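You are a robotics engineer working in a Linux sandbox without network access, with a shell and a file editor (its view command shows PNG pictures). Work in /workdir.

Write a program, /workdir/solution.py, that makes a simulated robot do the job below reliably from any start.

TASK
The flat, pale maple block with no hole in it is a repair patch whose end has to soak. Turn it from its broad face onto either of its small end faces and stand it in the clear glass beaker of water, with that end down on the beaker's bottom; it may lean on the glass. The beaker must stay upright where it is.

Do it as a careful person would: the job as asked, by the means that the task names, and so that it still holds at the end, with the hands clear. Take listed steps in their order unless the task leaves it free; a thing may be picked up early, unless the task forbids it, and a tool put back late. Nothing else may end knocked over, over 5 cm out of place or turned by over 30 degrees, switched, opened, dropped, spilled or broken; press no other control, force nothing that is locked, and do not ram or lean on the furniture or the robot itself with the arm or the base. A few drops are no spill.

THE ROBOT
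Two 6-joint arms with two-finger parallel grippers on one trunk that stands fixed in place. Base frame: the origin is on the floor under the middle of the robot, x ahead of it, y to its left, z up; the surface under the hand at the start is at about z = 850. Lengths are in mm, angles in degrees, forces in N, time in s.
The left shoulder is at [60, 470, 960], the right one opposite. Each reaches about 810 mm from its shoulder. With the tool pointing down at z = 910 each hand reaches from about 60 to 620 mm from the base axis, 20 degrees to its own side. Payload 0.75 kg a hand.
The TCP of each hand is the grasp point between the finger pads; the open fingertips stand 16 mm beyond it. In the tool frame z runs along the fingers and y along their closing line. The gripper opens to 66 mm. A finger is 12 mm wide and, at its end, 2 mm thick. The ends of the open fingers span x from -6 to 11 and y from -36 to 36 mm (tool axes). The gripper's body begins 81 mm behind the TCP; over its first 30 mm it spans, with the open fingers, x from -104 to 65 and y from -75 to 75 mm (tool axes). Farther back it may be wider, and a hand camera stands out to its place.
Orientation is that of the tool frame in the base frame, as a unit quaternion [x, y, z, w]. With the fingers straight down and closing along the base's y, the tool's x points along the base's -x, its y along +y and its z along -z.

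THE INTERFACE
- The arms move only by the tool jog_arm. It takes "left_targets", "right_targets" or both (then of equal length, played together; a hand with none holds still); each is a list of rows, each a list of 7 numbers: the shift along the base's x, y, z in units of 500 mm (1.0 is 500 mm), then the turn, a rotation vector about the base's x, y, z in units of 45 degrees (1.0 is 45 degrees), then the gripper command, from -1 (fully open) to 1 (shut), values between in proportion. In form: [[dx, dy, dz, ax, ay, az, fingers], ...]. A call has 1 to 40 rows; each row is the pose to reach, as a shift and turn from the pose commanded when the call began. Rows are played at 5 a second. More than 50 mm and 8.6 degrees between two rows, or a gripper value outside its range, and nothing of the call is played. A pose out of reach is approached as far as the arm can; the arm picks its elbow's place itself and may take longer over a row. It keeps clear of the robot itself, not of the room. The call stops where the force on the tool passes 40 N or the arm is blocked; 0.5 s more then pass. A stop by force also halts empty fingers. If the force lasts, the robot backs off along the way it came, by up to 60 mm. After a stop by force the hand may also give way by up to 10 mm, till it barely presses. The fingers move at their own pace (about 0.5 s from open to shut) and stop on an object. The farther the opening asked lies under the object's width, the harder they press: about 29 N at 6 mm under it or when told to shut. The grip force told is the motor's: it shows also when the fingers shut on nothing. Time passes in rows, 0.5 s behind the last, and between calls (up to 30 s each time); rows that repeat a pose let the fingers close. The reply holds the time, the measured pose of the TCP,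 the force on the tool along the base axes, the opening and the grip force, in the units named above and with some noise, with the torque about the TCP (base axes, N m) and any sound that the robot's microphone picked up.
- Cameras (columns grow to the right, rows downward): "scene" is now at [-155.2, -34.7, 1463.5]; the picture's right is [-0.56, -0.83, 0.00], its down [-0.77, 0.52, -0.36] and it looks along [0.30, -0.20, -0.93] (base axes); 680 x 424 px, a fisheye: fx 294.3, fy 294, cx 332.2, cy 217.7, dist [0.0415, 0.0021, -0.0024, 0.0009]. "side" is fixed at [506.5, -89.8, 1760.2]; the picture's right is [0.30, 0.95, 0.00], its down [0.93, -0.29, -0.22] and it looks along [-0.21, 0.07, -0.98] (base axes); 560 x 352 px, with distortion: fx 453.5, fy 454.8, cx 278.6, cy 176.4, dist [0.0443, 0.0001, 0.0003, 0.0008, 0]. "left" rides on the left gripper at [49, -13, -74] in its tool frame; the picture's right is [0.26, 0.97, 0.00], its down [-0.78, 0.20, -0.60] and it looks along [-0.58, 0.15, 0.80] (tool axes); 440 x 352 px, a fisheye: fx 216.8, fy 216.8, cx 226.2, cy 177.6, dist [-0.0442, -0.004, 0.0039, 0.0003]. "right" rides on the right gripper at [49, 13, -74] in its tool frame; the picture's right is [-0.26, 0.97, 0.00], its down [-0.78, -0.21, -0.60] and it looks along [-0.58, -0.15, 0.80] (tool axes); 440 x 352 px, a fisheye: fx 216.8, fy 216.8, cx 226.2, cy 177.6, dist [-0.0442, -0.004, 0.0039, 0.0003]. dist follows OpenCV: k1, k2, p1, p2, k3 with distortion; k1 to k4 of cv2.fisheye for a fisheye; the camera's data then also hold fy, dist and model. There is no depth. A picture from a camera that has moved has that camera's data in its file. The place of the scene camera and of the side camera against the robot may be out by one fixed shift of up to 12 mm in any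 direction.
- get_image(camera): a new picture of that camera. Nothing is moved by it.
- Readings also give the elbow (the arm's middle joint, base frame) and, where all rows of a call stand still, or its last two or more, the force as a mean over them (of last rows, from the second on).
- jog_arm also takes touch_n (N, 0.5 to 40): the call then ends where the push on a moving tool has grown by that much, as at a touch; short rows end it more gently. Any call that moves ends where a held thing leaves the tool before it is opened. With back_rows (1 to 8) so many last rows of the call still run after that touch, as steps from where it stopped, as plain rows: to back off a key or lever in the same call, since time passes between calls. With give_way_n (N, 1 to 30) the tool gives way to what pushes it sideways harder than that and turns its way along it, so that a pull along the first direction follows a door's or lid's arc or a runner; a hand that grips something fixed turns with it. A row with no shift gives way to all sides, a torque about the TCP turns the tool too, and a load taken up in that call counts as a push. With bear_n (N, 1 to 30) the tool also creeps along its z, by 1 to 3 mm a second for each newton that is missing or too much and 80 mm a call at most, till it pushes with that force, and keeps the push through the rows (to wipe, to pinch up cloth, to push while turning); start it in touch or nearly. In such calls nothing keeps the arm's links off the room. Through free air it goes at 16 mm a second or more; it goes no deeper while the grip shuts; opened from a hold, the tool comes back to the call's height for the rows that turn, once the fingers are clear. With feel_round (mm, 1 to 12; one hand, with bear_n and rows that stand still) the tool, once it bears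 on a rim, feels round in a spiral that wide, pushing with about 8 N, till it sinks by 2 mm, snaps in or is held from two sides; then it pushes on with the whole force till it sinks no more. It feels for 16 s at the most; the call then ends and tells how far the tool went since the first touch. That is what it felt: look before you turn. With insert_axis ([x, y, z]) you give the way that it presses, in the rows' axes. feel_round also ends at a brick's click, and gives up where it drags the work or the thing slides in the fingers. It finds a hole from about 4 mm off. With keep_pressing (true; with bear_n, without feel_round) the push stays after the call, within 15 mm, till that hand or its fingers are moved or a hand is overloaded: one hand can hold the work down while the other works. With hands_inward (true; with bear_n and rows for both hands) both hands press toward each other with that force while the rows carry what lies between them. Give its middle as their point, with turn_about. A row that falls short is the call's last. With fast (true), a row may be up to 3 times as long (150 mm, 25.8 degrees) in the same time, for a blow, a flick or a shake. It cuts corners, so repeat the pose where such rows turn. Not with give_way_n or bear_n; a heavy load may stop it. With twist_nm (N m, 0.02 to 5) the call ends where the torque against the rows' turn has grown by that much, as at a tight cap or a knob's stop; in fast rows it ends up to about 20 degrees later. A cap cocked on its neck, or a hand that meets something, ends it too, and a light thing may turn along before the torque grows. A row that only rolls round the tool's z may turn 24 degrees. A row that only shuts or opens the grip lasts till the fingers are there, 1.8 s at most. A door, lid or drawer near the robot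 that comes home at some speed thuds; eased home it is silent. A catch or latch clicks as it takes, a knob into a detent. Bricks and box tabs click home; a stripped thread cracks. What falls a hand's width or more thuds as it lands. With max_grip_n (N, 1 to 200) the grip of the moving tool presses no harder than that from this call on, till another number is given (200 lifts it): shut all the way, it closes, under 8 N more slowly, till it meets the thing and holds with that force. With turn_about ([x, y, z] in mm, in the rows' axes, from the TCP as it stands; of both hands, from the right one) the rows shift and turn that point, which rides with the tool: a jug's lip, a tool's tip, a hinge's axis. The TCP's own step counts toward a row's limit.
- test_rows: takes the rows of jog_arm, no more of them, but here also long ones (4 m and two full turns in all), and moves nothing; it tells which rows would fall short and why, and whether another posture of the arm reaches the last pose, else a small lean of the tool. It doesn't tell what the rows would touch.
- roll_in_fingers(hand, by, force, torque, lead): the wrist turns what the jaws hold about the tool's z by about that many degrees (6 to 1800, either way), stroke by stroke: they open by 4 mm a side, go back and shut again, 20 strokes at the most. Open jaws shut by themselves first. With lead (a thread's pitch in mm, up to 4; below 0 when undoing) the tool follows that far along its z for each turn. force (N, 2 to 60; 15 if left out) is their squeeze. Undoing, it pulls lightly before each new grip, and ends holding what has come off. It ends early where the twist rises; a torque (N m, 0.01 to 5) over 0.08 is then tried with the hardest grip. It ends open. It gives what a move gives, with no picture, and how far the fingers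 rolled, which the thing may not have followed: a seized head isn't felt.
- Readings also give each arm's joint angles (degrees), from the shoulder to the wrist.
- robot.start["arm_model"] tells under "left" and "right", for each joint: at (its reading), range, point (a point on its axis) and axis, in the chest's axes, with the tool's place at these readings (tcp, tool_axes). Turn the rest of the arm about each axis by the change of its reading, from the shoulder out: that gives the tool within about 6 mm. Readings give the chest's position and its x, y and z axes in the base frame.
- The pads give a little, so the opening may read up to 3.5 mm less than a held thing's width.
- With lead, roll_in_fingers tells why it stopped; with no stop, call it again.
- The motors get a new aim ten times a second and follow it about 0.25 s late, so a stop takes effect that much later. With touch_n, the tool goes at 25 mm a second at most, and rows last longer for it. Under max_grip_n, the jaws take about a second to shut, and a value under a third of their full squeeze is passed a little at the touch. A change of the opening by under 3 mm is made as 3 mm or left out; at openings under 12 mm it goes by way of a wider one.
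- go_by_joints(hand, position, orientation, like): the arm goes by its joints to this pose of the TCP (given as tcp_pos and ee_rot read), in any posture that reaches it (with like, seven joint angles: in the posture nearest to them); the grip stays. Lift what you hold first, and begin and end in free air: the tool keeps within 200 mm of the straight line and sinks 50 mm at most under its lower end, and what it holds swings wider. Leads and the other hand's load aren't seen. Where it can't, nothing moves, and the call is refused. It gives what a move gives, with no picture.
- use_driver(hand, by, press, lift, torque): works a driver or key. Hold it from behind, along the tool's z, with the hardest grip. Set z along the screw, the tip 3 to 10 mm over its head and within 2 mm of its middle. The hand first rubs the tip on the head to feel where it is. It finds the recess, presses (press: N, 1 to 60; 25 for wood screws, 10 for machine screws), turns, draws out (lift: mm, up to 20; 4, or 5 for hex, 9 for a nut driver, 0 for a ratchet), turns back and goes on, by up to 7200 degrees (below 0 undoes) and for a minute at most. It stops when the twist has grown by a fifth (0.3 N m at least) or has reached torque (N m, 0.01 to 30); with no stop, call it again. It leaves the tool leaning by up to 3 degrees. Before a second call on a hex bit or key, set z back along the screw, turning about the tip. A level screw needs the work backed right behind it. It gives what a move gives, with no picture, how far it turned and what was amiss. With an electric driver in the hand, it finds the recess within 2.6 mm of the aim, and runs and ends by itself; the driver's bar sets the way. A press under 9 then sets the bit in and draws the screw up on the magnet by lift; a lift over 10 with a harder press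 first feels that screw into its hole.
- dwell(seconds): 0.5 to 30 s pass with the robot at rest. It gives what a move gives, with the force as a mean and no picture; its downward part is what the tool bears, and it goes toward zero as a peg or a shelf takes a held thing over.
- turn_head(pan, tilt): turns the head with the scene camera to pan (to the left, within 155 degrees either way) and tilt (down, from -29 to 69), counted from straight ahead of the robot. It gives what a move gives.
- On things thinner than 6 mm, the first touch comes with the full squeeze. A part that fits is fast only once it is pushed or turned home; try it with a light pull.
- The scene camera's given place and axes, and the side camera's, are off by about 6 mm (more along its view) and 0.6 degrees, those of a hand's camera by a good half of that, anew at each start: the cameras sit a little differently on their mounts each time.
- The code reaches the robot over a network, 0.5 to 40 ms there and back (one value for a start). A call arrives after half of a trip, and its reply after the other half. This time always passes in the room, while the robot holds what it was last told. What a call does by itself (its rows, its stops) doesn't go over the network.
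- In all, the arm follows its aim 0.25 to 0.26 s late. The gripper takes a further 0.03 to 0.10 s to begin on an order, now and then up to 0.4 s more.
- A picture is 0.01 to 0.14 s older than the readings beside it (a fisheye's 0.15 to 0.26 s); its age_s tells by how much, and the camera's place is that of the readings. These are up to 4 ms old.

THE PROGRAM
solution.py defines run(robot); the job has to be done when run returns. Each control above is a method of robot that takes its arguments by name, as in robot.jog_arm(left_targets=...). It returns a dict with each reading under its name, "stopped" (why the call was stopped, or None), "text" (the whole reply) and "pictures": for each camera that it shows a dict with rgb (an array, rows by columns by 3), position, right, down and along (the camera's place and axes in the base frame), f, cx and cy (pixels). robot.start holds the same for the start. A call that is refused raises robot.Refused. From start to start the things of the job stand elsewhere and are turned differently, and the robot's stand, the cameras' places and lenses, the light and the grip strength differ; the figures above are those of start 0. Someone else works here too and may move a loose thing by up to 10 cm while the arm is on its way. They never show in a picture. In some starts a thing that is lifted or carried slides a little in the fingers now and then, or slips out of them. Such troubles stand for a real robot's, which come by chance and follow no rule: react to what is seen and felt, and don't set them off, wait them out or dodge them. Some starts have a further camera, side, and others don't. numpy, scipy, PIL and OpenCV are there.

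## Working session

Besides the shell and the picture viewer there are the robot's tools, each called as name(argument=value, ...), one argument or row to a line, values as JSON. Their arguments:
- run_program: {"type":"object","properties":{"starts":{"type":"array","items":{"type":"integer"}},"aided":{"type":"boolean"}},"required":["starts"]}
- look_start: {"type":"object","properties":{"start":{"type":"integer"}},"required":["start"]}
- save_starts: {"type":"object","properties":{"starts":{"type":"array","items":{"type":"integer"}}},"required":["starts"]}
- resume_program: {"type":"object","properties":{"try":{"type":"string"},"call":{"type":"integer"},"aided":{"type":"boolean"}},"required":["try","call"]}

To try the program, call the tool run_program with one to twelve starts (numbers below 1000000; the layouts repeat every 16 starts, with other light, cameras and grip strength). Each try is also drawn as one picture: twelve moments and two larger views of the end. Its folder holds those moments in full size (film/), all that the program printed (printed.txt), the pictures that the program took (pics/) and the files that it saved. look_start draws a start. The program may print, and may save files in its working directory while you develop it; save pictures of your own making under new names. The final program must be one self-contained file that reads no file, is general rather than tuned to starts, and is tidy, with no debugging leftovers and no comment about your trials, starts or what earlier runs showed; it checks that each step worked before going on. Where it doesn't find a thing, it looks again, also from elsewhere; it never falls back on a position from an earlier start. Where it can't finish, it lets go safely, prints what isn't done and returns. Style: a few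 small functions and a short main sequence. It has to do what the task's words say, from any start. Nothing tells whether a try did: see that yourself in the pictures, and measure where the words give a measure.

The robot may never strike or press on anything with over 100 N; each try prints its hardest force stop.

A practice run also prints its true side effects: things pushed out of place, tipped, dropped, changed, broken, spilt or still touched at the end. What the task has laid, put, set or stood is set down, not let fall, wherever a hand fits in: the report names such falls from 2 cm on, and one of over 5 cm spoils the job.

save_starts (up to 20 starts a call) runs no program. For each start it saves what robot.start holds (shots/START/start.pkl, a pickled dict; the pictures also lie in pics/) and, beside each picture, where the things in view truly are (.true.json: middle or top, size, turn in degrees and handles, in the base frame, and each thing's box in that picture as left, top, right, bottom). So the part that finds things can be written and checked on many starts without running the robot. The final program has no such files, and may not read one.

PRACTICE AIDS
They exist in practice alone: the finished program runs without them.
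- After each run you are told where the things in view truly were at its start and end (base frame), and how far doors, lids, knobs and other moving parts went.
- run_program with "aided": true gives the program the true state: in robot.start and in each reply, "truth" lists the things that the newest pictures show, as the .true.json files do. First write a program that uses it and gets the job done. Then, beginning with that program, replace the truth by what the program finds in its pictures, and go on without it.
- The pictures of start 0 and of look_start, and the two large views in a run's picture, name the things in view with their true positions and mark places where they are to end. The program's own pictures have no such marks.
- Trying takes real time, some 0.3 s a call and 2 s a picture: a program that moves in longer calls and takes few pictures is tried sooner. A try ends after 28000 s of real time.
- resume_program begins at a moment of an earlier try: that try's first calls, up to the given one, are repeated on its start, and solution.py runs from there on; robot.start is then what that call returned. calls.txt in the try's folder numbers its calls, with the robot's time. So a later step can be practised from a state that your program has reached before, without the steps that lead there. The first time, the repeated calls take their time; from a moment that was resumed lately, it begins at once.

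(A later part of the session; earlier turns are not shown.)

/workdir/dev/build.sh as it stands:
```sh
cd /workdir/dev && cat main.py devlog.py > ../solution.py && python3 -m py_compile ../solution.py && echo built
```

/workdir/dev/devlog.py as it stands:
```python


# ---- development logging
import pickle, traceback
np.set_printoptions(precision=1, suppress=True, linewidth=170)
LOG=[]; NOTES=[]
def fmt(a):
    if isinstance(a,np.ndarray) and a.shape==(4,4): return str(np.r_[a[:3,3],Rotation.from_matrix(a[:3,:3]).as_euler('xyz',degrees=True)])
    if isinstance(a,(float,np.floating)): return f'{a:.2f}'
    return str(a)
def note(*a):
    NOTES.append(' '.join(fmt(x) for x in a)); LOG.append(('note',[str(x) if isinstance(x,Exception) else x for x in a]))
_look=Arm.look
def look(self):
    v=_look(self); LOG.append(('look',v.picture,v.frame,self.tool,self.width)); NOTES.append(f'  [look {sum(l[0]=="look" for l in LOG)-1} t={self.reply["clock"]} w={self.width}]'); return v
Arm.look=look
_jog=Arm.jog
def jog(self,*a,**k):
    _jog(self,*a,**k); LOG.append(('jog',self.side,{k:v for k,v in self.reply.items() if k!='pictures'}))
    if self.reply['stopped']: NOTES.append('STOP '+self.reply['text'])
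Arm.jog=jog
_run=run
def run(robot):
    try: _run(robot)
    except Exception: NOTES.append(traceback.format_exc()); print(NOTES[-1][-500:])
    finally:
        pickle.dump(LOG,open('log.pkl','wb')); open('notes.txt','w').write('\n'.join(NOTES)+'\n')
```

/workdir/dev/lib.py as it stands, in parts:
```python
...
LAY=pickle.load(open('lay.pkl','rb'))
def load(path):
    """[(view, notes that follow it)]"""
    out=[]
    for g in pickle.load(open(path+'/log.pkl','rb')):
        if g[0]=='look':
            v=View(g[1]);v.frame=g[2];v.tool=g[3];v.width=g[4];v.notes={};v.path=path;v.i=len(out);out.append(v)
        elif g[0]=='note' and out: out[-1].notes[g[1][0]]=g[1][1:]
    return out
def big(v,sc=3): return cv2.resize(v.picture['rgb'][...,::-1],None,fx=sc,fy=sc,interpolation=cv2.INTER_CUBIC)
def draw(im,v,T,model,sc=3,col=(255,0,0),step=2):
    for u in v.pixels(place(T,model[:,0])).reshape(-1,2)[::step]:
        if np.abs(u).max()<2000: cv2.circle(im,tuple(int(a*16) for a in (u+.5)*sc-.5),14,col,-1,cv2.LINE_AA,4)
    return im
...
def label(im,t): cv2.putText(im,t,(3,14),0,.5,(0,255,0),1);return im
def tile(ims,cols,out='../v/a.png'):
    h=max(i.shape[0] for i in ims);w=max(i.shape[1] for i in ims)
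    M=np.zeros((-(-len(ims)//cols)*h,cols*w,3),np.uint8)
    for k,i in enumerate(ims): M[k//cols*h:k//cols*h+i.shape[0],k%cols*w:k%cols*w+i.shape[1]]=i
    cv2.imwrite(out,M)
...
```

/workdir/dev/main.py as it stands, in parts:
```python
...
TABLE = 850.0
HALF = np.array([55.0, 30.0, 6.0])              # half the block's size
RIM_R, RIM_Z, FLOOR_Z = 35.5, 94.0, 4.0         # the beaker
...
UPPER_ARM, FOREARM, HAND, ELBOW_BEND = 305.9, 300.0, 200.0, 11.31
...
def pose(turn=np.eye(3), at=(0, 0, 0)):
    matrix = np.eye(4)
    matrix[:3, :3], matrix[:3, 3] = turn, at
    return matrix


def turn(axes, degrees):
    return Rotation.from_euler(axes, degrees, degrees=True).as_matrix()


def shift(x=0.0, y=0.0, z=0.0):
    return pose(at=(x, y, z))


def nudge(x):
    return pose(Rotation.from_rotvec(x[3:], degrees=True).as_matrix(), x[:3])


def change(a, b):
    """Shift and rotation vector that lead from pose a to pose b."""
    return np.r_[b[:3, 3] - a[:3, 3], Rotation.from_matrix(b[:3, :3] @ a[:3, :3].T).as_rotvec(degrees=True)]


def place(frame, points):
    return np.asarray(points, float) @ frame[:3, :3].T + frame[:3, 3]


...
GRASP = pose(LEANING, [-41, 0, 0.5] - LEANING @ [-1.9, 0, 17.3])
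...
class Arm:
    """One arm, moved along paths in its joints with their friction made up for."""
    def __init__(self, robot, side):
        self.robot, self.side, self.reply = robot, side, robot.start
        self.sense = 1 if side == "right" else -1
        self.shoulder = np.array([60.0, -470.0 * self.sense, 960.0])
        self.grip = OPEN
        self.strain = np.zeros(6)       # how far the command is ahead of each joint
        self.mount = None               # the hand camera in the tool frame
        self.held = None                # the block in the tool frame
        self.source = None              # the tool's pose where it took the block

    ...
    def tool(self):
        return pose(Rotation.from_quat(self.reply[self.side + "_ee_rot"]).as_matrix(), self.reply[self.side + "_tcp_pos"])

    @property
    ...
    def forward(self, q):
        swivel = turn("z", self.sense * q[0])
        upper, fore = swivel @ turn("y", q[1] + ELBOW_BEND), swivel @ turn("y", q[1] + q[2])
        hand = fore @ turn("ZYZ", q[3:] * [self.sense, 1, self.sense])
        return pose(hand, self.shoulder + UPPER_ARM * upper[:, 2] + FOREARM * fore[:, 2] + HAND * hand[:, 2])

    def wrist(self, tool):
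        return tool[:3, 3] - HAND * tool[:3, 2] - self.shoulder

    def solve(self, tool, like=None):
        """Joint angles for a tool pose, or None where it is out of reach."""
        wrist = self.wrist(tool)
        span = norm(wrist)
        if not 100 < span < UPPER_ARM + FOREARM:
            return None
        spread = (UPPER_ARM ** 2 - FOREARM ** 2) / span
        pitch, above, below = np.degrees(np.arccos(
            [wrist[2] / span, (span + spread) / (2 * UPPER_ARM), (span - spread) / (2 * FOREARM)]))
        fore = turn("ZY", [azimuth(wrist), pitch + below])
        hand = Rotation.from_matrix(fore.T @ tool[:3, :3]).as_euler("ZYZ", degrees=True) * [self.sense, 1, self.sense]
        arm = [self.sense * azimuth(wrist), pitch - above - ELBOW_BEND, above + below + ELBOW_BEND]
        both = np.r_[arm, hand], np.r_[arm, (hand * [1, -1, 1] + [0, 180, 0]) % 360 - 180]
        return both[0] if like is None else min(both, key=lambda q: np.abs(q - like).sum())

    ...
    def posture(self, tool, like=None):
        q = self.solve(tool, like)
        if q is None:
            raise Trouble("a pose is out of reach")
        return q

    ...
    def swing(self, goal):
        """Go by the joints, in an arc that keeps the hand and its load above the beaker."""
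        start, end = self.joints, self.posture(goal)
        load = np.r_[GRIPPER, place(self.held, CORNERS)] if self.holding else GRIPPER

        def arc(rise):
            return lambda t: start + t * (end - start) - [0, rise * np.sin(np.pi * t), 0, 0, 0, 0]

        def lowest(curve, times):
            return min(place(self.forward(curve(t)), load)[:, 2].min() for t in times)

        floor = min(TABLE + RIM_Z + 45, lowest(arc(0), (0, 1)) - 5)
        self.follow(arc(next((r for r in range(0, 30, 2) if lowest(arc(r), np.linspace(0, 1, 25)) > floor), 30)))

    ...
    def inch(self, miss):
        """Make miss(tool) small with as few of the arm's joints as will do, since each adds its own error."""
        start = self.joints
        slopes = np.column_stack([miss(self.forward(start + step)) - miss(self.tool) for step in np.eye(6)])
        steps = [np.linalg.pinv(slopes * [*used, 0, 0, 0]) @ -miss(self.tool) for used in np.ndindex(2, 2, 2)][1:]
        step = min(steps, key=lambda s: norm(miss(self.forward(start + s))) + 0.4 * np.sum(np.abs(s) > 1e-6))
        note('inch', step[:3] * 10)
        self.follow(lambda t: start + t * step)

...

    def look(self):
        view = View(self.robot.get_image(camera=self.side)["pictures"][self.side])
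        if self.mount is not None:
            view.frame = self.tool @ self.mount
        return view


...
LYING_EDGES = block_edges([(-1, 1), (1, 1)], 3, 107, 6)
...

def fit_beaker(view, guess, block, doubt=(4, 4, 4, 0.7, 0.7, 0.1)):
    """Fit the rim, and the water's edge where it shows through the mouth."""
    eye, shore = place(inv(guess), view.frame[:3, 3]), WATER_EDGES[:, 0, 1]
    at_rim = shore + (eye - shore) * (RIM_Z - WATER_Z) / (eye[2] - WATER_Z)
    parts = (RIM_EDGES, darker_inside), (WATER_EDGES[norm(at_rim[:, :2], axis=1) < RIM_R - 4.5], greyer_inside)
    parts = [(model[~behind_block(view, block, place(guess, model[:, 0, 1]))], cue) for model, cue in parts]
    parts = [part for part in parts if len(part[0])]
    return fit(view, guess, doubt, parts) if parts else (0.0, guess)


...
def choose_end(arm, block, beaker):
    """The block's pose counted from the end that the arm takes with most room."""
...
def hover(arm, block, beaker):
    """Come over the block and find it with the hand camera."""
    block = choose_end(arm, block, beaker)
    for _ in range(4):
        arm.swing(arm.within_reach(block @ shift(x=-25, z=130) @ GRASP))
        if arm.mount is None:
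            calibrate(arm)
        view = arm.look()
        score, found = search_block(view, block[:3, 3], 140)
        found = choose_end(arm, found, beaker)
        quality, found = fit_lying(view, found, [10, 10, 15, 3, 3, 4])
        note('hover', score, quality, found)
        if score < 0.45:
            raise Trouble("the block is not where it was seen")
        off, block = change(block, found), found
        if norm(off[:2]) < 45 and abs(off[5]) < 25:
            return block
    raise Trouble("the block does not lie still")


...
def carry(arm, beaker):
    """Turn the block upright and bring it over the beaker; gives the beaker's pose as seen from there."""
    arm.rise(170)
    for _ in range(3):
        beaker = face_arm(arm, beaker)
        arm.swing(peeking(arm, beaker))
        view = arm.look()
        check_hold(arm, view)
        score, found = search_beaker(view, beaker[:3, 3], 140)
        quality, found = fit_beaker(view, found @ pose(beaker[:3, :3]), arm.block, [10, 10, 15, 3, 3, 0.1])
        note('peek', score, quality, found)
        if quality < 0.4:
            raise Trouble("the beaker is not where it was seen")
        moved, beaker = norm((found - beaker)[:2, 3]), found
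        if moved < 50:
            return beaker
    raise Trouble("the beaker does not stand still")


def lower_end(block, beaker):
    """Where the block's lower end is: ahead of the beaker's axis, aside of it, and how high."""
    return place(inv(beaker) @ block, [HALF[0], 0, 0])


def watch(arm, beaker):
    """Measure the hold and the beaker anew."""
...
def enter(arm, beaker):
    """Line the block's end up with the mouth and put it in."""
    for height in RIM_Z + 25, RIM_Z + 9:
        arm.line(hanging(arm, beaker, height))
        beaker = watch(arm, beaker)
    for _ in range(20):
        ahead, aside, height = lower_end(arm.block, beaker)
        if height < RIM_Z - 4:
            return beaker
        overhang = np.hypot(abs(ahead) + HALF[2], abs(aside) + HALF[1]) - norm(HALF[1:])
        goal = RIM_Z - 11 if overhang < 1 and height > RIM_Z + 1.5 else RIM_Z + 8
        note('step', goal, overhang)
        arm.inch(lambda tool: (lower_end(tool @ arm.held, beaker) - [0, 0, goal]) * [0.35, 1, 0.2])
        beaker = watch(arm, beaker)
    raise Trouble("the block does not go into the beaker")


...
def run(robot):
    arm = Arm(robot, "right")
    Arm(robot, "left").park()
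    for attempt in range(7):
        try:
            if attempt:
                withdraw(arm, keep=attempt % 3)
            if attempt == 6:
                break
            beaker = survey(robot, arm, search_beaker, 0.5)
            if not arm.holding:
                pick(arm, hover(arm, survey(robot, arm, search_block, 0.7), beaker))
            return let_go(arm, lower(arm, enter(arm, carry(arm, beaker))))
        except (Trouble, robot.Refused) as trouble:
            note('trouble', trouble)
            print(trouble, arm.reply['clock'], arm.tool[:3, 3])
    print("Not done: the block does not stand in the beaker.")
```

```bash
cd /workdir/runs; for s in 33; do grep -vE "look|^(pick|survey|end|hover)" 016_start$s/notes.txt | awk '/^step/{s=$2" "$3;next} /^inch/{i=$0;next} /^held/{h=$0;next} {print s,i,"|",$0; s="";i=""}' | cut -c1-150; done;  tail -9 016_start17/notes.txt | grep -v look| cut -c1-150
```

```text
  | fingers 0.51 [ 3.6  1.3 -0.7 -0.   0.   0.1]
  | heading 31.37 -45.00
  | peek 0.83 0.64 [372.   74.7 845.3   4.2   3.2  16.3]
  | insert 0.64 [  4.2  -3.9 118.3] [-1.6  0.5] [ 2.6 -3.8] [377.2  72.9 938.4] [3.5, 8.6, 0.7]
  | insert 0.62 [ -3.1   0.4 102.6] [0.1 0.2] [ 2.7 -3.7] [378.8  71.9 938.2] [-2.0, -4.3, -1.3]
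102.00 1.17 inch [-2.6  3.9 -4.8] | insert 0.63 [  1.2   1.1 104.4] [-0.1  0.5] [ 2.2 -3.9] [378.8  72.5 938.4] [1.9, 8.4, 1.2]
102.00 1.34 inch [0.  0.  2.8] | insert 0.64 [-0.  -2.7 98.6] [ 0.2 -0.7] [ 2.6 -3.8] [379.4  71.7 939.1] [-1.8, -7.1, -5.0]
102.00 2.62 inch [ 0.  0. -6.] | insert 0.67 [  2.    0.9 105.4] [0.7 0.5] [ 2.7 -3.6] [378.5  71.6 937.3] [2.5, 12.4, 1.1]
102.00 1.27 inch [1.4 0.  4.7] | insert 0.65 [-0.8 -1.9 99.5] [-0.  -0.4] [ 2.6 -3.6] [378.9  71.5 938.7] [-2.2, -5.9, -4.1]
102.00 2.06 inch [ 0.   0.  -4.5] | insert 0.61 [  2.    0.7 108.6] [1.1 0.9] [ 3.1 -3.4] [378.1  72.  937. ] [4.3, 12.2, 0.9]
102.00 1.12 inch [0.  6.2 0. ] | insert 0.65 [ 1.6 -0.9 98.6] [0.4 0.3] [ 2.8 -3.2] [378.6  71.5 938.4] [0.3, -0.9, -2.0]
102.00 1.26 inch [ 0.9 -3.1  0. ] | insert 0.65 [ 0.4 -1.4 97.1] [ 0.2 -0.3] [ 2.7 -3.6] [379.1  71.3 938.1] [4.1, 13.9, 0.1]
102.00 1.47 inch [ 1.  -4.8  0. ] | insert 0.64 [-0.8 -2.3 97.4] [ 0.4 -0.4] [ 2.8 -3.7] [378.9  71.4 938.8] [4.1, 13.9, -0.1]
102.00 2.37 inch [ 0.   0.  -5.4] | insert 0.63 [ -0.4  -1.3 100. ] [0.6 0.1] [ 3.  -3.5] [378.8  71.8 938.2] [4.1, 15.0, 0.5]
102.00 1.39 inch [ 0.   0.  -3.1] | insert 0.66 [-0.6 -1.1 99.9] [0.7 0.2] [ 3.1 -3.6] [379.   71.7 938.5] [1.9, 9.0, -1.2]
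102.00 1.20 inch [ 0.   0.  -2.6] | insert 0.63 [  0.6  -1.1 103.8] [0.3 0.6] [ 2.4 -3.4] [378.7  72.1 938. ] [2.8, 6.7, 0.1]
102.00 1.22 inch [1.4 0.  0. ] | insert 0.63 [ -0.4  -0.9 103.8] [0.4 0.5] [ 2.4 -3.3] [378.8  72.  938.2] [2.0, 6.8, -0.1]
83.00 0.99 inch [ 1.3 23.1 -5.3] | insert 0.65 [ 0.3 -1.  94.2] [ 1.4 -2.5] [ 3.2 -3.9] [380.1  71.  938.4] [1.5, 6.2, 3.9]
102.00 1.08 inch [-0.  -7.7  0. ] | insert 0.67 [-0.1 -1.1 94. ] [ 1.  -1.6] [ 3.2 -4. ] [379.   69.6 939.2] [1.2, 7.6, 0.8]
102.00 1.15 inch [ 0.  -8.1  0. ] | insert 0.61 [-1.7 -2.9 98.2] [ 1.  -0.9] [ 3.3 -3.7] [379.1  70.7 938.4] [2.6, 14.0, 1.6]
102.00 3.15 inch [ 0.   0.  -6.6] | insert 0.66 [-0.9 -2.7 97.8] [ 1.  -0.5] [ 3.1 -3.9] [379.5  70.8 939.4] [2.0, 8.3, -0.9]
102.00 2.80 inch [ 0.   0.  -6.2] | insert 0.65 [ -0.4  -2.2 100.6] [ 0.8 -0.7] [ 3.  -3.8] [379.4  71.2 938.4] [0.6, 4.7, -1.9]
102.00 2.22 inch [ 0.   0.  -4.8] | insert 0.62 [  1.9   0.1 109.2] [1.6 0.6] [ 3.3 -3.5] [378.3  71.1 935.9] [3.1, 11.7, 2.5]
83.00 0.52 inch [ 3.  24.6  0. ] | insert 0.68 [-0.4 -1.5 94.9] [ 1.6 -1.8] [ 3.6 -3.6] [379.6  70.9 938.1] [-2.8, -10.4, 1.5]
102.00 1.56 inch [ 0.  -5.5 -2. ] | insert 0.66 [-0.4 -0.7 95.4] [ 0.9 -0.6] [ 3.1 -3.6] [379.3  71.8 937.9] [0.3, 2.0, 2.6]
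  | trouble the block does not go into the beaker
  | heading 32.77 45.00
  | peek 0.93 0.80 [379.3  86.1 867.    1.3  -4.1 106. ]
  | insert 0.72 [ -4.6  -3.2 117.4] [-0.6  0.5] [ 2.2 -4. ] [379.1  81.9 962.3] [9.4, 7.4, 2.5]
  | insert 0.77 [  0.1  -0.5 102.4] [-0.4 -0.4] [ 2.3 -4.4] [380.3  81.6 961.8] [4.0, 3.2, -1.4]
83.00 0.49 inch [ 1.3 18.1  0. ] | insert 0.70 [ 1.7  0.9 95. ] [-0.7  1.6] [ 2.  -4.5] [379.4  81.4 961.4] [2.7, -0.4, 3.4]
102.00 1.21 inch [-1.4 -6.3  0. ] | insert 0.73 [ 1.7  1.1 95.6] [-0.8  1.1] [ 2.4 -4.4] [380.7  80.8 961.2] [5.4, 2.6, 1.9]
102.00 1.46 inch [-1.7 -5.7  0. ] | insert 0.71 [ 1.4  0.8 95.7] [-1.1  0.9] [ 2.3 -4.6] [380.8  81.1 961.3] [-1.4, -2.1, -0.3]
102.00 1.12 inch [-1.3 -5.6  0. ] | insert 0.72 [-0.3 -0.9 95.1] [-1.8 -0.2] [ 2.8 -4.9] [380.7  81.  961.3] [3.2, 3.5, 1.5]
102.00 0.90 inch [-0.  -7.9  2.2] | insert 0.77 [-1.   0.3 92.8] [-2.3 -0.2] [ 3.3 -5.1] [380.6  81.  960.8] [5.1, 4.1, -1.2]
102.00 0.48 inch [ 0.  -7.8 -1.4] | insert 0.74 [-1.  -0.6 94.6] [-2.7 -0.5] [ 3.4 -5.5] [380.5  81.  960.5] [9.0, 8.3, 1.5]
102.00 0.83 inch [ 0.  -7.3  0. ] | insert 0.76 [-1.   0.4 94. ] [-3.  -0.5] [ 3.7 -5.8] [380.8  81.4 961.1] [3.2, 2.4, -0.1]
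102.00 0.64 inch [-0.  -6.3 -1.9] | insert 0.74 [-0.3 -1.  98.3] [-2.9 -1. ] [ 3.5 -5.8] [380.1  81.5 961.1] [12.6, 9.0, 1.4]
102.00 1.08 inch [ 0.  -5.3  2.7] | insert 0.75 [-0.6  1.1 98.8] [-3.  -0.4] [ 3.4 -6. ] [380.5  81.5 961.2] [-1.1, -1.8, -4.1]
102.00 1.18 inch [-0.   0.  -3.6] | insert 0.73 [  0.5  -1.5 103.5] [-2.2 -0.8] [ 2.8 -5.4] [380.   81.2 960.3] [12.9, 10.0, 2.6]
102.00 1.58 inch [0.  0.  4.3] | insert 0.74 [-1.2  2.2 97.8] [-2.4 -0.1] [ 3.  -5.4] [380.6  81.5 961.2] [1.7, 2.1, -3.3]
102.00 2.41 inch [ 0.   0.  -6.8] | insert 0.73 [  0.5  -0.8 104.4] [-2.2 -1.1] [ 3.4 -5.2] [380.   81.4 961.2] [6.3, 5.9, -0.3]
83.00 0.92 inch [ 2.2 20.1  0. ] | insert 0.75 [ 0.4  1.3 94.7] [-3.1  0.6] [ 3.3 -6. ] [379.3  81.7 961.8] [-9.1, -9.3, -1.2]
102.00 1.37 inch [-1.9 -6.8  0. ] | insert 0.75 [ 0.6  1.5 95.3] [-3.5 -0.1] [ 3.7 -6.2] [380.4  81.  961.3] [5.8, 5.2, 1.6]
102.00 1.57 inch [-2.1 -6.2  0. ] | insert 0.74 [-0.6 -0.9 96.7] [-3.8 -0.5] [ 3.8 -6.2] [380.   81.  961.2] [3.9, 4.2, -0.5]
83.00 0.96 inch [ 1.8 12.6  0. ] | insert 0.69 [-0.1  0.5 80.1] [-4.3  0.5] [ 3.7 -6.2] [381.4  80.7 961.2] [-8.0, -7.5, -3.7]
  | lower 0.67 [-0.6  0.2 50.7] [382.7  78.2 962.2] [ 3.5 -6.1] [6.3, 6.4, -1.3]
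  | lower 0.64 [ 0.  -0.1 24.2] [381.5  77.9 962.2] [ 3.4 -5.6] [1.5, -0.5, -2.0]
  | lower 0.45 [0.1 0.3 5. ] [380.1  78.4 963.5] [ 3.1 -5.4] [-9.3, -7.9, -1.5]
  | gap 0.41 0.94 -1.83 [380.6  78.5 964.1] [ 3.3 -5.3]
  | gap 0.67 0.92 -0.51 [376.6  82.  962.3] [ 3.4 -5.5]
lower 0.62 [-2.9 -0.1 52.1] [381.   68.2 939.4] [ 2.5 -2. ] [-0.8, 0.3, -0.8]
lower 0.59 [-2.  -1.1 22.6] [383.7  67.3 939.4] [ 2.5 -2.5] [1.7, 0.6, -1.8]
lower 0.49 [1.2 0.7 8.4] [383.9  65.4 942.5] [ 2.7 -2.2] [-3.1, -9.4, -0.4]
gap 0.32 0.86 -4.01 [384.2  66.4 945.5] [ 2.8 -1.7]
gap 0.15 0.58 -3.29 [385.4  65.9 941.7] [ 2.7 -2.1]
```

```bash
cd /workdir; sed -n 14,24p runs/016_start26/calls.txt; cd dev; cat > t35.py <<'E'
exec(open('lib.py').read())
for p in sorted(glob.glob('../runs/016_*')):
    V=load(p);a=b=None
    for v in V:
        if 'hover' in v.notes: n=v.notes['hover'][2][:3,2];a=v.tool[:3,:3].T@np.cross(n,[0,0,1])*57.3
        if 'pick' in v.notes and v.notes['pick'][0]==0:
            B=v.tool@inv(GRASP);z=B[:3,2];a2=v.tool[:3,:3].T@np.cross(z,[0,0,1])*57.3
        if 'peek' in v.notes: n=v.notes['peek'][2][:3,2];c=v.tool[:3,:3].T@np.cross(n,[0,0,1])*57.3
        if 'insert' in v.notes: n=np.r_[v.notes['insert'][3]/57.3,1];b=v.tool[:3,:3].T@np.cross(n,[0,0,1])*57.3
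    print(p[-2:],'hover',a,'pick',a2,'peek',c,'insert',b)
E
python3 t35.py
```

```text
14 22.7 s get_image
15 24.7 s jog_arm
16 24.7 s get_image
17 26.5 s jog_arm
18 29.1 s jog_arm
19 31.9 s jog_arm
20 31.9 s get_image
21 35.2 s jog_arm
22 42.2 s jog_arm
23 43.2 s turn_head
24 43.2 s get_image
17 hover [ 2.6  5.  -0.9] pick [ 2.3  3.3 -0.9] peek [-0.5  3.  -3.5] insert [-1.1  1.9 -2.4]
19 hover [-2.5  0.8  1.1] pick [-2.8  0.6  1.1] peek [ 0.1 -0.2  0.8] insert [0.2 1.  0.3]
24 hover [-4.8  0.3  1.9] pick [-3.8 -0.3  1.5] peek [0.6 0.7 4.4] insert [1.4 1.3 3.2]
25 hover [-0.8  0.7  0.3] pick [-0.3  0.9  0.1] peek [-0.1 -0.1 -0.7] insert [-0.6 -4.6 -1.2]
26 hover [-0.5 -0.5  0.2] pick [-0.2 -0.2  0.1] peek [-0.1  0.2 -0.5] insert [-0.2 -0.5 -0.4]
27 hover [-1.5 -0.4  0.6] pick [-1.8  0.4  0.7] peek [-0.1 -1.4 -0.9] insert [-0.5 -3.2 -1. ]
29 hover [-3.6  2.4  1.4] pick [-2.9  1.1  1.2] peek [0.3 3.  2.3] insert [0.5 3.3 1. ]
30 hover [ 0.4  2.1 -0.2] pick [ 0.9  1.5 -0.4] peek [ 0.   1.7 -0. ] insert [0.4 1.1 0.8]
31 hover [-1.8 -3.3  0.7] pick [-0.8 -3.5  0.3] peek [ 0.1 -2.5  0.8] insert [ 1.2 -1.5  2.5]
32 hover [ 0.3  1.4 -0.2] pick [-0.3  1.2  0.1] peek [0.1 1.3 0.4] insert [0.6 0.3 1.2]
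33 hover [ 2.   4.4 -0.7] pick [ 2.4  2.5 -1. ] peek [-0.2 -4.  -1.4] insert [-0.9 -6.9 -1.8]
34 hover [ 1.1 -1.6 -0.4] pick [ 1.9 -1.2 -0.8] peek [-0.1 -0.4 -0.8] insert [-0.4 -2.  -0.9]
```

```bash
cd /workdir; cat > solution.py <<'E'
import numpy as np
def run(robot):
    def show(t,r): print(t,r['right_tcp_pos'],r['right_width'],r['right_grasp_force'],r['stopped'])
    r=robot.jog_arm(right_targets=[[0,0,0,0,0,0,1]]*5);show('shut',r)
    for i in range(6):
        r=robot.jog_arm(right_targets=[[0,0,k*8/3/500,0,0,0,1] for k in (1,2,3,3)]);show(i,r)
        if r['stopped']: break
E
```

```text
(no output)
```

resume_program(
  try="016_start26",
  call=16,
)

```text
start 26: the program ran to its end; ended at 33 s after 6 calls; force stops 0; side effects: none; picture: runs/017_start26/film.png
truly, at the start (base frame, mm): maple repair patch middle [380.0, -109.0, 856.0], turned -100.0 degrees; lab beaker middle [420.0, 15.0, 897.0], turned -143.0 degrees
truly, at the end (base frame, mm): maple repair patch middle [376.0, -114.0, 856.0], turned -100.0 degrees; lab beaker middle [420.0, 15.0, 897.0], turned -143.0 degrees
shut [371.4, -157.1, 869.9] 59.0 26.8 None
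0 [369.0, -158.7, 870.1] 59.0 27.1 None
1 [368.1, -159.4, 875.4] 59.0 27.2 None
2 [368.1, -159.7, 883.1] 59.0 26.8 None
3 [368.3, -159.3, 891.6] 59.0 26.8 None
4 [368.9, -157.7, 900.4] 0.0 18.7 stopped in row 4 (right hand): the held thing left the tool; the commanded pose is now the measured one
```

```bash
cd /workdir; cat > solution.py <<'E'
import numpy as np, cv2
def run(robot):
    def show(t,r): print(t,r['right_tcp_pos'],r['right_width'],r['right_grasp_force'],r['stopped'])
    for i in range(2):
        r=robot.jog_arm(right_targets=[[0,0,-k*(8,3)[i]/3/500,0,0,0,-1] for k in (1,2,3,3)]);show('down',r)
    r=robot.jog_arm(right_targets=[[0,0,0,0,0,0,1]]*5);show('shut',r)
    ims=[]
    for i in range(8):
        r=robot.jog_arm(right_targets=[[0,0,k*8/3/500,0,0,0,1] for k in (1,2,3,3)]);show(i,r)
        if i in (0,3,4,5): ims.append(robot.get_image(camera='right')['pictures']['right']['rgb'][80:260,100:340,::-1])
        if r['stopped']: break
    cv2.imwrite('strip.png',np.hstack(ims))
E
```

```text
(no output)
```

resume_program(
  try="016_start26",
  call=16,
)

```text
start 26: the program ran to its end; ended at 40 s after 15 calls; force stops 0; side effects: maple patch is still touched; picture: runs/018_start26/film.png
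truly, at the start (base frame, mm): maple repair patch middle [380.0, -109.0, 856.0], turned -100.0 degrees; lab beaker middle [420.0, 15.0, 897.0], turned -143.0 degrees
truly, at the end (base frame, mm): maple repair patch middle [376.0, -113.0, 900.0], turned -99.0 degrees; lab beaker middle [420.0, 15.0, 897.0], turned -143.0 degrees
down [373.3, -154.6, 870.8] 66.0 0.0 None
down [372.8, -155.0, 869.1] 66.0 0.0 None
shut [373.2, -154.6, 868.8] 59.2 26.9 None
0 [372.3, -155.7, 868.6] 59.2 26.5 None
1 [369.0, -158.5, 869.0] 59.2 27.0 None
2 [367.7, -159.3, 872.6] 59.2 27.3 None
3 [368.1, -159.2, 881.2] 59.2 27.0 None
4 [368.3, -159.3, 888.5] 59.2 26.5 None
5 [369.0, -158.3, 896.9] 59.2 26.7 None
6 [368.5, -158.6, 903.9] 59.2 26.8 None
7 [368.5, -158.9, 912.8] 59.2 26.7 None
```

View /workdir/runs/018_start26/strip.png

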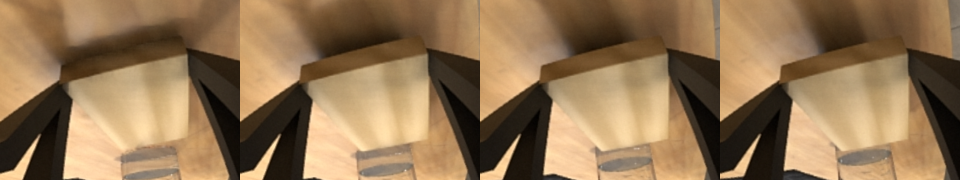

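```bash
cd /workdir; cat > solution.py <<'E'
import numpy as np, cv2
def run(robot):
    def show(t,r): print(t,r['clock'],r['right_tcp_pos'],r['right_width'],r['right_grasp_force'],r['stopped'])
    r=robot.jog_arm(right_targets=[[0,0,0,0,0,0,1]]*5);show('shut',r)
    ims=[]
    for i in range(14):
        r=robot.jog_arm(right_targets=[[0,0,k*(8 if i<3 else 3)/3/500,0,0,0,1] for k in (1,2,3,3)]);show(i,r)
        if i in (0,2,4,5,6,7,8,9): ims.append(robot.get_image(camera='right')['pictures']['right']['rgb'][80:260,100:340,::-1])
        if r['stopped']: break
    cv2.imwrite('strip.png',np.hstack(ims))
E
```

```text
(no output)
```

resume_program(
  try="016_start26",
  call=16,
)

```text
start 26: the program ran to its end; ended at 45 s after 23 calls; force stops 0; side effects: maple patch is still touched; picture: runs/019_start26/film.png
truly, at the start (base frame, mm): maple repair patch middle [380.0, -109.0, 856.0], turned -100.0 degrees; lab beaker middle [420.0, 15.0, 897.0], turned -143.0 degrees
truly, at the end (base frame, mm): maple repair patch middle [377.0, -110.0, 903.0], turned -100.0 degrees; lab beaker middle [420.0, 15.0, 897.0], turned -143.0 degrees
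shut 26.4 [371.3, -157.2, 869.6] 59.0 26.7 None
0 27.8 [369.0, -158.5, 870.3] 59.0 26.9 None
1 29.2 [368.1, -159.4, 875.4] 59.0 27.2 None
2 30.5 [368.1, -159.7, 882.8] 59.0 26.8 None
3 31.9 [368.5, -159.4, 886.8] 59.0 26.8 None
4 33.2 [368.2, -159.2, 889.9] 59.0 26.7 None
5 34.6 [368.6, -158.8, 892.7] 59.0 26.7 None
6 36.0 [369.2, -158.5, 896.2] 59.0 27.5 None
7 37.3 [369.0, -158.7, 898.1] 59.0 26.7 None
8 38.7 [369.2, -158.6, 901.0] 59.0 27.0 None
9 40.1 [368.7, -159.0, 904.1] 59.0 27.2 None
10 41.5 [369.0, -158.8, 907.3] 59.0 27.1 None
11 42.8 [369.4, -158.5, 910.1] 59.0 26.9 None
12 44.1 [369.1, -158.3, 913.4] 59.0 26.7 None
13 45.5 [369.4, -158.1, 916.5] 59.0 27.3 None
```

View /workdir/runs/019_start26/strip.png

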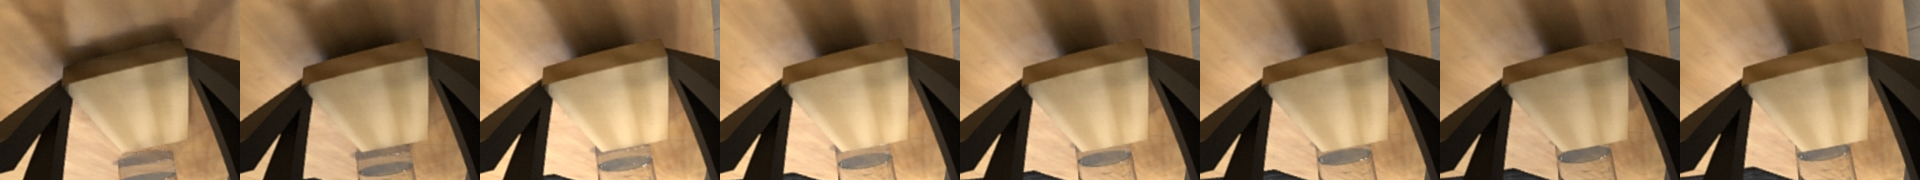

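```bash
cd /workdir/dev; python3 - <<'E'
s=open('main.py').read()
s=s.replace("""        self.mount = None               # the hand camera in the tool frame
""","""        self.skew = np.eye(4)           # how the hand is truly turned against its readings
        self.mount = None               # the hand camera in the tool frame
""")
s=s.replace("""        return pose(Rotation.from_quat(self.reply[self.side + "_ee_rot"]).as_matrix(), self.reply[self.side + "_tcp_pos"])
""","""        turned, at = self.reply[self.side + "_ee_rot"], self.reply[self.side + "_tcp_pos"]
        return pose(Rotation.from_quat(turned).as_matrix(), at) @ self.skew
""")
s=s.replace("FOREARM * fore[:, 2] + HAND * hand[:, 2])\n","FOREARM * fore[:, 2] + HAND * hand[:, 2]) @ self.skew\n")
s=s.replace("return tool[:3, 3] - HAND * tool[:3, 2] - self.shoulder","return place(tool @ self.skew.T, [0, 0, -HAND]) - self.shoulder")
s=s.replace("Rotation.from_matrix(fore.T @ tool[:3, :3]).as_euler","Rotation.from_matrix(fore.T @ (tool @ self.skew.T)[:3, :3]).as_euler")
s=s.replace('''        start, end = self.joints, self.posture(goal)
        load =''','''        self.skew = np.eye(4)
        start, end = self.joints, self.posture(goal)
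        load =''')
s=s.replace('''    def look(self):
''','''    def level(self, thing):
        """A thing on the bench is level, so its seeming tilt is the hand's: correct the hand, give the thing's pose."""
        tool = self.tool
        self.skew = self.skew @ pose(tool[:3, :3].T @ nudge(np.r_[0, 0, 0, np.degrees(np.cross(thing[:3, 2], [0, 0, 1]))])[:3, :3] @ tool[:3, :3])
        return self.tool @ inv(tool) @ thing

    def look(self):
''')
s=s.replace('''        steps = [np.linalg.pinv(slopes * [*used, 0, 0, 0]) @ -miss(self.tool) for used in np.ndindex(2, 2, 2)][1:]
        step = min(steps, key=lambda s: norm(miss(self.forward(start + s))) + 0.4 * np.sum(np.abs(s) > 1e-6))
        note('inch', step[:3] * 10)''','''        steps = [np.linalg.pinv(slopes * used) @ -miss(self.tool) for used in np.ndindex(2, 2, 1, 1, 1, 2)][1:]
        step = min(steps, key=lambda s: norm(miss(self.forward(start + s))) + np.sum(0.5 * (np.abs(s) > 1e-6) + 0.1 * np.abs(s)))
        note('inch', step[[0,1,5]] * 10)''')
s=s.replace("""        off, block = change(block, found), found
        if norm(off[:2]) < 45 and abs(off[5]) < 25:
            return block""","""        off, block = change(block, found), arm.level(found)
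        if norm(off[:2]) < 45 and abs(off[5]) < 25:
            return block""")
s=s.replace("moved, beaker = norm((found - beaker)[:2, 3]), found","moved, beaker = norm((found - beaker)[:2, 3]), arm.level(found)")
s=s.replace("doubt=(4, 4, 4, 0.7, 0.7, 0.1)","doubt=(4, 4, 4, 0.1, 0.1, 0.1)")
a=s.index("        overhang = np.hypot");b=s.index("        beaker = watch(arm, beaker)\n    raise")
s=s[:a]+'''        overhang = np.hypot(abs(ahead) + HALF[2], abs(aside) + HALF[1]) - norm(HALF[1:])
        goal = RIM_Z + 16 if height < RIM_Z + 2 else height if overhang > 0.8 else RIM_Z - 11
        note('step', goal, overhang)
        arm.inch(lambda tool: (lower_end(tool @ arm.held, beaker) - [0, 0, goal]) * [0.35, 1, 0.2])
'''+s[b:]
s=s.replace("for attempt in range(7):","for attempt in range(10):").replace("attempt == 6","attempt == 9")
open('main.py','w').write(s)
E
sh build.sh; cat > t36.py <<'E'
exec(open('lib.py').read())
note=lambda *a:None
class R: start=pickle.load(open('../shots/0/start.pkl','rb'))
rng=np.random.default_rng(0)
for i,(b,ya,k,_) in enumerate(LAY):
    ok={'right':0,'left':0,'any':0};n=0
    K=shift(k[0],k[1],TABLE)
    while n<60:
        a=rng.uniform(0,6.283);d=rng.uniform(50,100)
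        B=pose(turn('z',ya+rng.uniform(-8,8)),b+d*np.array([np.cos(a),np.sin(a),0]))
        if norm(np.maximum(np.abs(place(inv(B),K[:3,3])[:2])-HALF[:2],0))<45: continue
        n+=1;good=False
        for side in('right','left'):
            try: choose_end(Arm(R,side),B,K);ok[side]+=1;good=True
            except Trouble: pass
        ok['any']+=good
    print(i,b[:2],ya,k[:2],ok)
for p in sorted(glob.glob('../runs/01[56]_*')+glob.glob('../runs/009*')):
    L=[g[1] for g in pickle.load(open(p+'/log.pkl','rb')) if g[0]=='note']
    H=[n[3][:2,3] for n in L if n[0]=='hover']
    if any(n[0]=='trouble' and 'block has moved' in n[1] for n in L): print(p[8:],H[0].round(),(H[-1]-H[0]).round(),end='; ')
E
python3 t36.py
```

```text
built
0 [368.0, -114.0] -30.0 [530.0, -28.0] {'right': 60, 'left': 32, 'any': 60}
1 [395.0, -110.0] 84.0 [376.0, 80.0] {'right': 60, 'left': 10, 'any': 60}
2 [323.0, -94.0] 178.0 [425.0, 91.0] {'right': 60, 'left': 30, 'any': 60}
3 [414.0, -118.0] -42.0 [446.0, 165.0] {'right': 55, 'left': 36, 'any': 60}
4 [433.0, -62.0] -157.0 [308.0, 73.0] {'right': 54, 'left': 10, 'any': 54}
5 [384.0, -139.0] 120.0 [450.0, 106.0] {'right': 60, 'left': 32, 'any': 60}
6 [530.0, -62.0] 30.0 [349.0, -8.0] {'right': 44, 'left': 0, 'any': 44}
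7 [511.0, -171.0] -135.0 [328.0, 22.0] {'right': 60, 'left': 0, 'any': 60}
8 [386.0, -119.0] 28.0 [423.0, 125.0] {'right': 60, 'left': 2, 'any': 60}
9 [438.0, -141.0] -103.0 [431.0, 44.0] {'right': 60, 'left': 2, 'any': 60}
10 [380.0, -109.0] -100.0 [420.0, 15.0] {'right': 60, 'left': 3, 'any': 60}
11 [291.0, -203.0] -55.0 [391.0, 49.0] {'right': 60, 'left': 29, 'any': 60}
12 [353.0, -69.0] 174.0 [493.0, 127.0] {'right': 60, 'left': 39, 'any': 60}
13 [354.0, -193.0] 21.0 [365.0, 7.0] {'right': 60, 'left': 0, 'any': 60}
14 [370.0, -193.0] 166.0 [382.0, 64.0] {'right': 60, 'left': 1, 'any': 60}
15 [266.0, -105.0] -105.0 [372.0, 132.0] {'right': 60, 'left': 49, 'any': 60}
009_start0 [ 370. -112.] [ 18. -54.]; 009_start10 [ 380. -113.] [-36. -69.]; 009_start12 [351. -82.] [15. 53.]; 009_start5 [ 385. -135.] [-54. -50.]; 015_start16 [ 371. -113.] [  2. -58.]; 015_start18 [313. -89.] [-43. -67.]; 015_start28 [354. -84.] [ 65. -46.]; 016_start17 [ 391. -101.] [-25. -59.]; 016_start24 [ 395. -131.] [-17.  77.]; 016_start29 [ 362. -189.] [ 49. -60.]; 016_start31 [ 268. -122.] [31. 66.]; 016_start32 [ 370. -113.] [39. 42.]; 016_start34 [313. -87.] [-29.  62.]; 
```

run_program(
  starts=[17,33,35,36,37,38,39,40,41,42,43,44],
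)

```text
start 17: the program ran to its end; ended at 103 s after 55 calls; force stops 0; side effects: none; picture: runs/020_start17/film.png
truly, at the start (base frame, mm): maple repair patch middle [395.0, -110.0, 856.0], turned 84.0 degrees; lab beaker middle [376.0, 80.0, 897.0], turned 74.0 degrees
truly, at the end (base frame, mm): maple repair patch middle [376.0, 83.0, 909.0], turned 26.0 degrees; lab beaker middle [376.0, 82.0, 897.0], turned 70.0 degrees
The block stands in the beaker.

start 33: the program ran to its end; ended at 125 s after 69 calls; force stops 0; side effects: none; picture: runs/020_start33/film.png
truly, at the start (base frame, mm): maple repair patch middle [395.0, -110.0, 856.0], turned 84.0 degrees; lab beaker middle [376.0, 80.0, 897.0], turned 74.0 degrees
truly, at the end (base frame, mm): maple repair patch middle [376.0, 84.0, 909.0], turned 69.0 degrees; lab beaker middle [376.0, 83.0, 897.0], turned 68.0 degrees
The block stands in the beaker.

start 35: the program ran to its end; ended at 115 s after 58 calls; force stops 0; side effects: none; picture: runs/020_start35/film.png
truly, at the start (base frame, mm): maple repair patch middle [414.0, -118.0, 856.0], turned -42.0 degrees; lab beaker middle [446.0, 165.0, 897.0], turned -77.0 degrees
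truly, at the end (base frame, mm): maple repair patch middle [445.0, 168.0, 909.0], turned -77.0 degrees; lab beaker middle [443.0, 168.0, 897.0], turned -71.0 degrees
The block stands in the beaker.

start 36: the program ran to its end; ended at 90 s after 53 calls; force stops 0; side effects: none; picture: runs/020_start36/film.png
truly, at the start (base frame, mm): maple repair patch middle [433.0, -62.0, 856.0], turned -157.0 degrees; lab beaker middle [308.0, 73.0, 897.0], turned 177.0 degrees
truly, at the end (base frame, mm): maple repair patch middle [301.0, 71.0, 909.0], turned -51.0 degrees; lab beaker middle [303.0, 70.0, 897.0], turned -178.0 degrees
The block stands in the beaker.

start 37: the program ran to its end; ended at 115 s after 71 calls; force stops 0; side effects: none; picture: runs/020_start37/film.png
truly, at the start (base frame, mm): maple repair patch middle [384.0, -139.0, 856.0], turned 120.0 degrees; lab beaker middle [450.0, 106.0, 897.0], turned -141.0 degrees
truly, at the end (base frame, mm): maple repair patch middle [448.0, 108.0, 909.0], turned 76.0 degrees; lab beaker middle [450.0, 107.0, 897.0], turned -137.0 degrees
The block stands in the beaker.

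start 38: the program ran to its end; ended at 83 s after 45 calls; force stops 0; side effects: none; picture: runs/020_start38/film.png
truly, at the start (base frame, mm): maple repair patch middle [530.0, -62.0, 856.0], turned 30.0 degrees; lab beaker middle [349.0, -8.0, 897.0], turned 21.0 degrees
truly, at the end (base frame, mm): maple repair patch middle [351.0, -7.0, 909.0], turned 108.0 degrees; lab beaker middle [349.0, -8.0, 897.0], turned 23.0 degrees
The block stands in the beaker.

start 39: the program ran to its end; ended at 140 s after 77 calls; force stops 0; side effects: none; picture: runs/020_start39/film.png
truly, at the start (base frame, mm): maple repair patch middle [511.0, -171.0, 856.0], turned -135.0 degrees; lab beaker middle [328.0, 22.0, 897.0], turned 136.0 degrees
truly, at the end (base frame, mm): maple repair patch middle [328.0, 22.0, 909.0], turned -71.0 degrees; lab beaker middle [329.0, 21.0, 897.0], turned 136.0 degrees
the block has moved 37.4 [ 476.8 -205.4  894.9]
The block stands in the beaker.

start 40: the program ran to its end; ended at 320 s after 147 calls; force stops 0; side effects: none; picture: runs/020_start40/film.png
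truly, at the start (base frame, mm): maple repair patch middle [386.0, -119.0, 856.0], turned 28.0 degrees; lab beaker middle [423.0, 125.0, 897.0], turned -125.0 degrees
truly, at the end (base frame, mm): maple repair patch middle [386.0, -119.0, 856.0], turned 28.0 degrees; lab beaker middle [423.0, 125.0, 897.0], turned -125.0 degrees
the block does not lie still 30.7 [ 317.6 -162.5  998.3]
the block does not lie still 65.5 [ 252.6 -100.7 1014.4]
the block does not lie still 101.6 [ 276.9 -255.7 1018.4]
the block does not lie still 135.6 [ 317.5 -162.6  999.5]
the block does not lie still 167.8 [ 390.  -141.2  985.3]
the block does not lie still 208.6 [ 319.  -162.4  999.9]
the block does not lie still 243.9 [ 288.2 -246.9 1001.2]
the block has moved 273.4 [ 315.4 -114.9  949.9]
the block does not lie still 308.3 [ 287.  -122.3  962.3]
Not done: the block does not stand in the beaker.

start 41: the program ran to its end; ended at 93 s after 47 calls; force stops 0; side effects: none; picture: runs/020_start41/film.png
truly, at the start (base frame, mm): maple repair patch middle [438.0, -141.0, 856.0], turned -103.0 degrees; lab beaker middle [431.0, 44.0, 897.0], turned 138.0 degrees
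truly, at the end (base frame, mm): maple repair patch middle [431.0, 45.0, 909.0], turned -171.0 degrees; lab beaker middle [432.0, 44.0, 897.0], turned 137.0 degrees
The block stands in the beaker.

start 42: the program ran to its end; ended at 114 s after 57 calls; force stops 0; side effects: none; picture: runs/020_start42/film.png
truly, at the start (base frame, mm): maple repair patch middle [380.0, -109.0, 856.0], turned -100.0 degrees; lab beaker middle [420.0, 15.0, 897.0], turned -143.0 degrees
truly, at the end (base frame, mm): maple repair patch middle [418.0, 12.0, 909.0], turned -135.0 degrees; lab beaker middle [419.0, 13.0, 897.0], turned -141.0 degrees
the block has moved 21.2 [ 369.8 -159.1  899. ]
The block stands in the beaker.

start 43: the program ran to its end; ended at 83 s after 45 calls; force stops 0; side effects: none; picture: runs/020_start43/film.png
truly, at the start (base frame, mm): maple repair patch middle [291.0, -203.0, 856.0], turned -55.0 degrees; lab beaker middle [391.0, 49.0, 897.0], turned 92.0 degrees
truly, at the end (base frame, mm): maple repair patch middle [389.0, 51.0, 909.0], turned 91.0 degrees; lab beaker middle [389.0, 48.0, 897.0], turned 91.0 degrees
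The block stands in the beaker.

start 44: the program ran to its end; ended at 86 s after 49 calls; force stops 0; side effects: none; picture: runs/020_start44/film.png
truly, at the start (base frame, mm): maple repair patch middle [353.0, -69.0, 856.0], turned 174.0 degrees; lab beaker middle [493.0, 127.0, 897.0], turned 28.0 degrees
truly, at the end (base frame, mm): maple repair patch middle [496.0, 127.0, 909.0], turned -161.0 degrees; lab beaker middle [493.0, 125.0, 897.0], turned 22.0 degrees
The block stands in the beaker.
```

```bash
cd /workdir/dev; grep -v look ../runs/020_start40/notes.txt | head -24 | cut -c1-120; cat > t37.py <<'E'
exec(open('lib.py').read())
V=load('../runs/020_start40');ims=[]
for v in V[1:5]+V[6:8]:
    im=big(v,1)
    if 'hover' in v.notes: draw(im,v,v.notes['hover'][2],LYING_EDGES,1);label(im,f"{v.i} {v.notes['hover'][0]:.2f} {v.notes['hover'][1]:.2f}")
    ims.append(im)
tile(ims,3)
E
python3 t37.py; for d in ../runs/020_*; do echo $d steps $(grep -c '^step' $d/notes.txt) pick $(grep -c '^pick' $d/notes.txt) strokes $(grep -c '^step 83' $d/notes.txt) hovers $(grep -c ^hover $d/notes.txt) $(grep gap $d/notes.txt | cut -c4-20); done
```

```text
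survey 0.68 [422. 126.]
survey 0.83 [ 386.5 -116.7]
end 29.75
fingers 0.79 [-1.5  2.6 -2.2 -0.1  0.   0.1]
end 28.85
hover 0.62 0.28 [ 355.6 -240.5  853.7   -0.3   -1.5   98.6]
end 30.28
hover 0.55 0.51 [ 336.6 -128.8  859.3   -1.3   -3.5  120.4]
end 25.58
hover 0.70 0.89 [ 380.7 -128.3  848.    -1.7    0.8   32. ]
end 28.90
hover 0.55 0.20 [ 362.9 -263.8  849.4    1.9    1.5   97.8]
trouble the block does not lie still
survey 0.68 [422. 126.]
survey 0.78 [ 388.3 -115.7]
end 29.78
end 28.83
hover 0.65 0.35 [ 375.4 -239.8  828.3    9.3    1.9   93.7]
end 30.62
hover 0.55 0.63 [ 321.6 -101.4  868.3   -4.3    2.   114. ]
end 27.02
hover 0.48 0.41 [ 334.4 -101.6  839.6  -15.3    2.3   32.3]
end 29.27
hover 0.61 0.84 [ 402.  -127.7  856.1   -4.6   -0.9   30.8]
../runs/020_start17 steps 5 pick 6 strokes 1 hovers 1 0.49 0.88 1.72 [ 0.35 0.78 -0.72
../runs/020_start33 steps 13 pick 4 strokes 3 hovers 1 0.49 0.82 2.19 [ 0.48 0.87 1.85 [ 0.46 0.74 -1.58
../runs/020_start35 steps 7 pick 4 strokes 1 hovers 1 0.65 0.93 2.53 [ 0.64 0.88 2.81 [ 0.66 0.77 -0.18
../runs/020_start36 steps 5 pick 5 strokes 2 hovers 1 0.53 0.93 -1.62 0.61 0.89 0.01 [
../runs/020_start37 steps 14 pick 5 strokes 3 hovers 1 0.39 0.80 -1.72 0.48 0.77 -0.34
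../runs/020_start38 steps 2 pick 4 strokes 1 hovers 1 0.50 0.87 -1.02 0.57 0.95 -1.49
../runs/020_start39 steps 2 pick 6 strokes 1 hovers 2 0.33 0.88 -1.56 0.59 0.94 -0.69
../runs/020_start40 steps 0 pick 1 strokes 0 hovers 35
../runs/020_start41 steps 3 pick 4 strokes 1 hovers 1 0.37 0.73 -1.29 0.56 0.81 -0.89
../runs/020_start42 steps 1 pick 6 strokes 1 hovers 2 0.47 0.77 -1.55 0.57 0.78 -0.48
../runs/020_start43 steps 2 pick 4 strokes 1 hovers 1 0.48 0.89 -0.06 0.63 0.89 -0.48
../runs/020_start44 steps 4 pick 4 strokes 1 hovers 1 0.53 0.85 -1.56 0.65 0.77 -1.30
```

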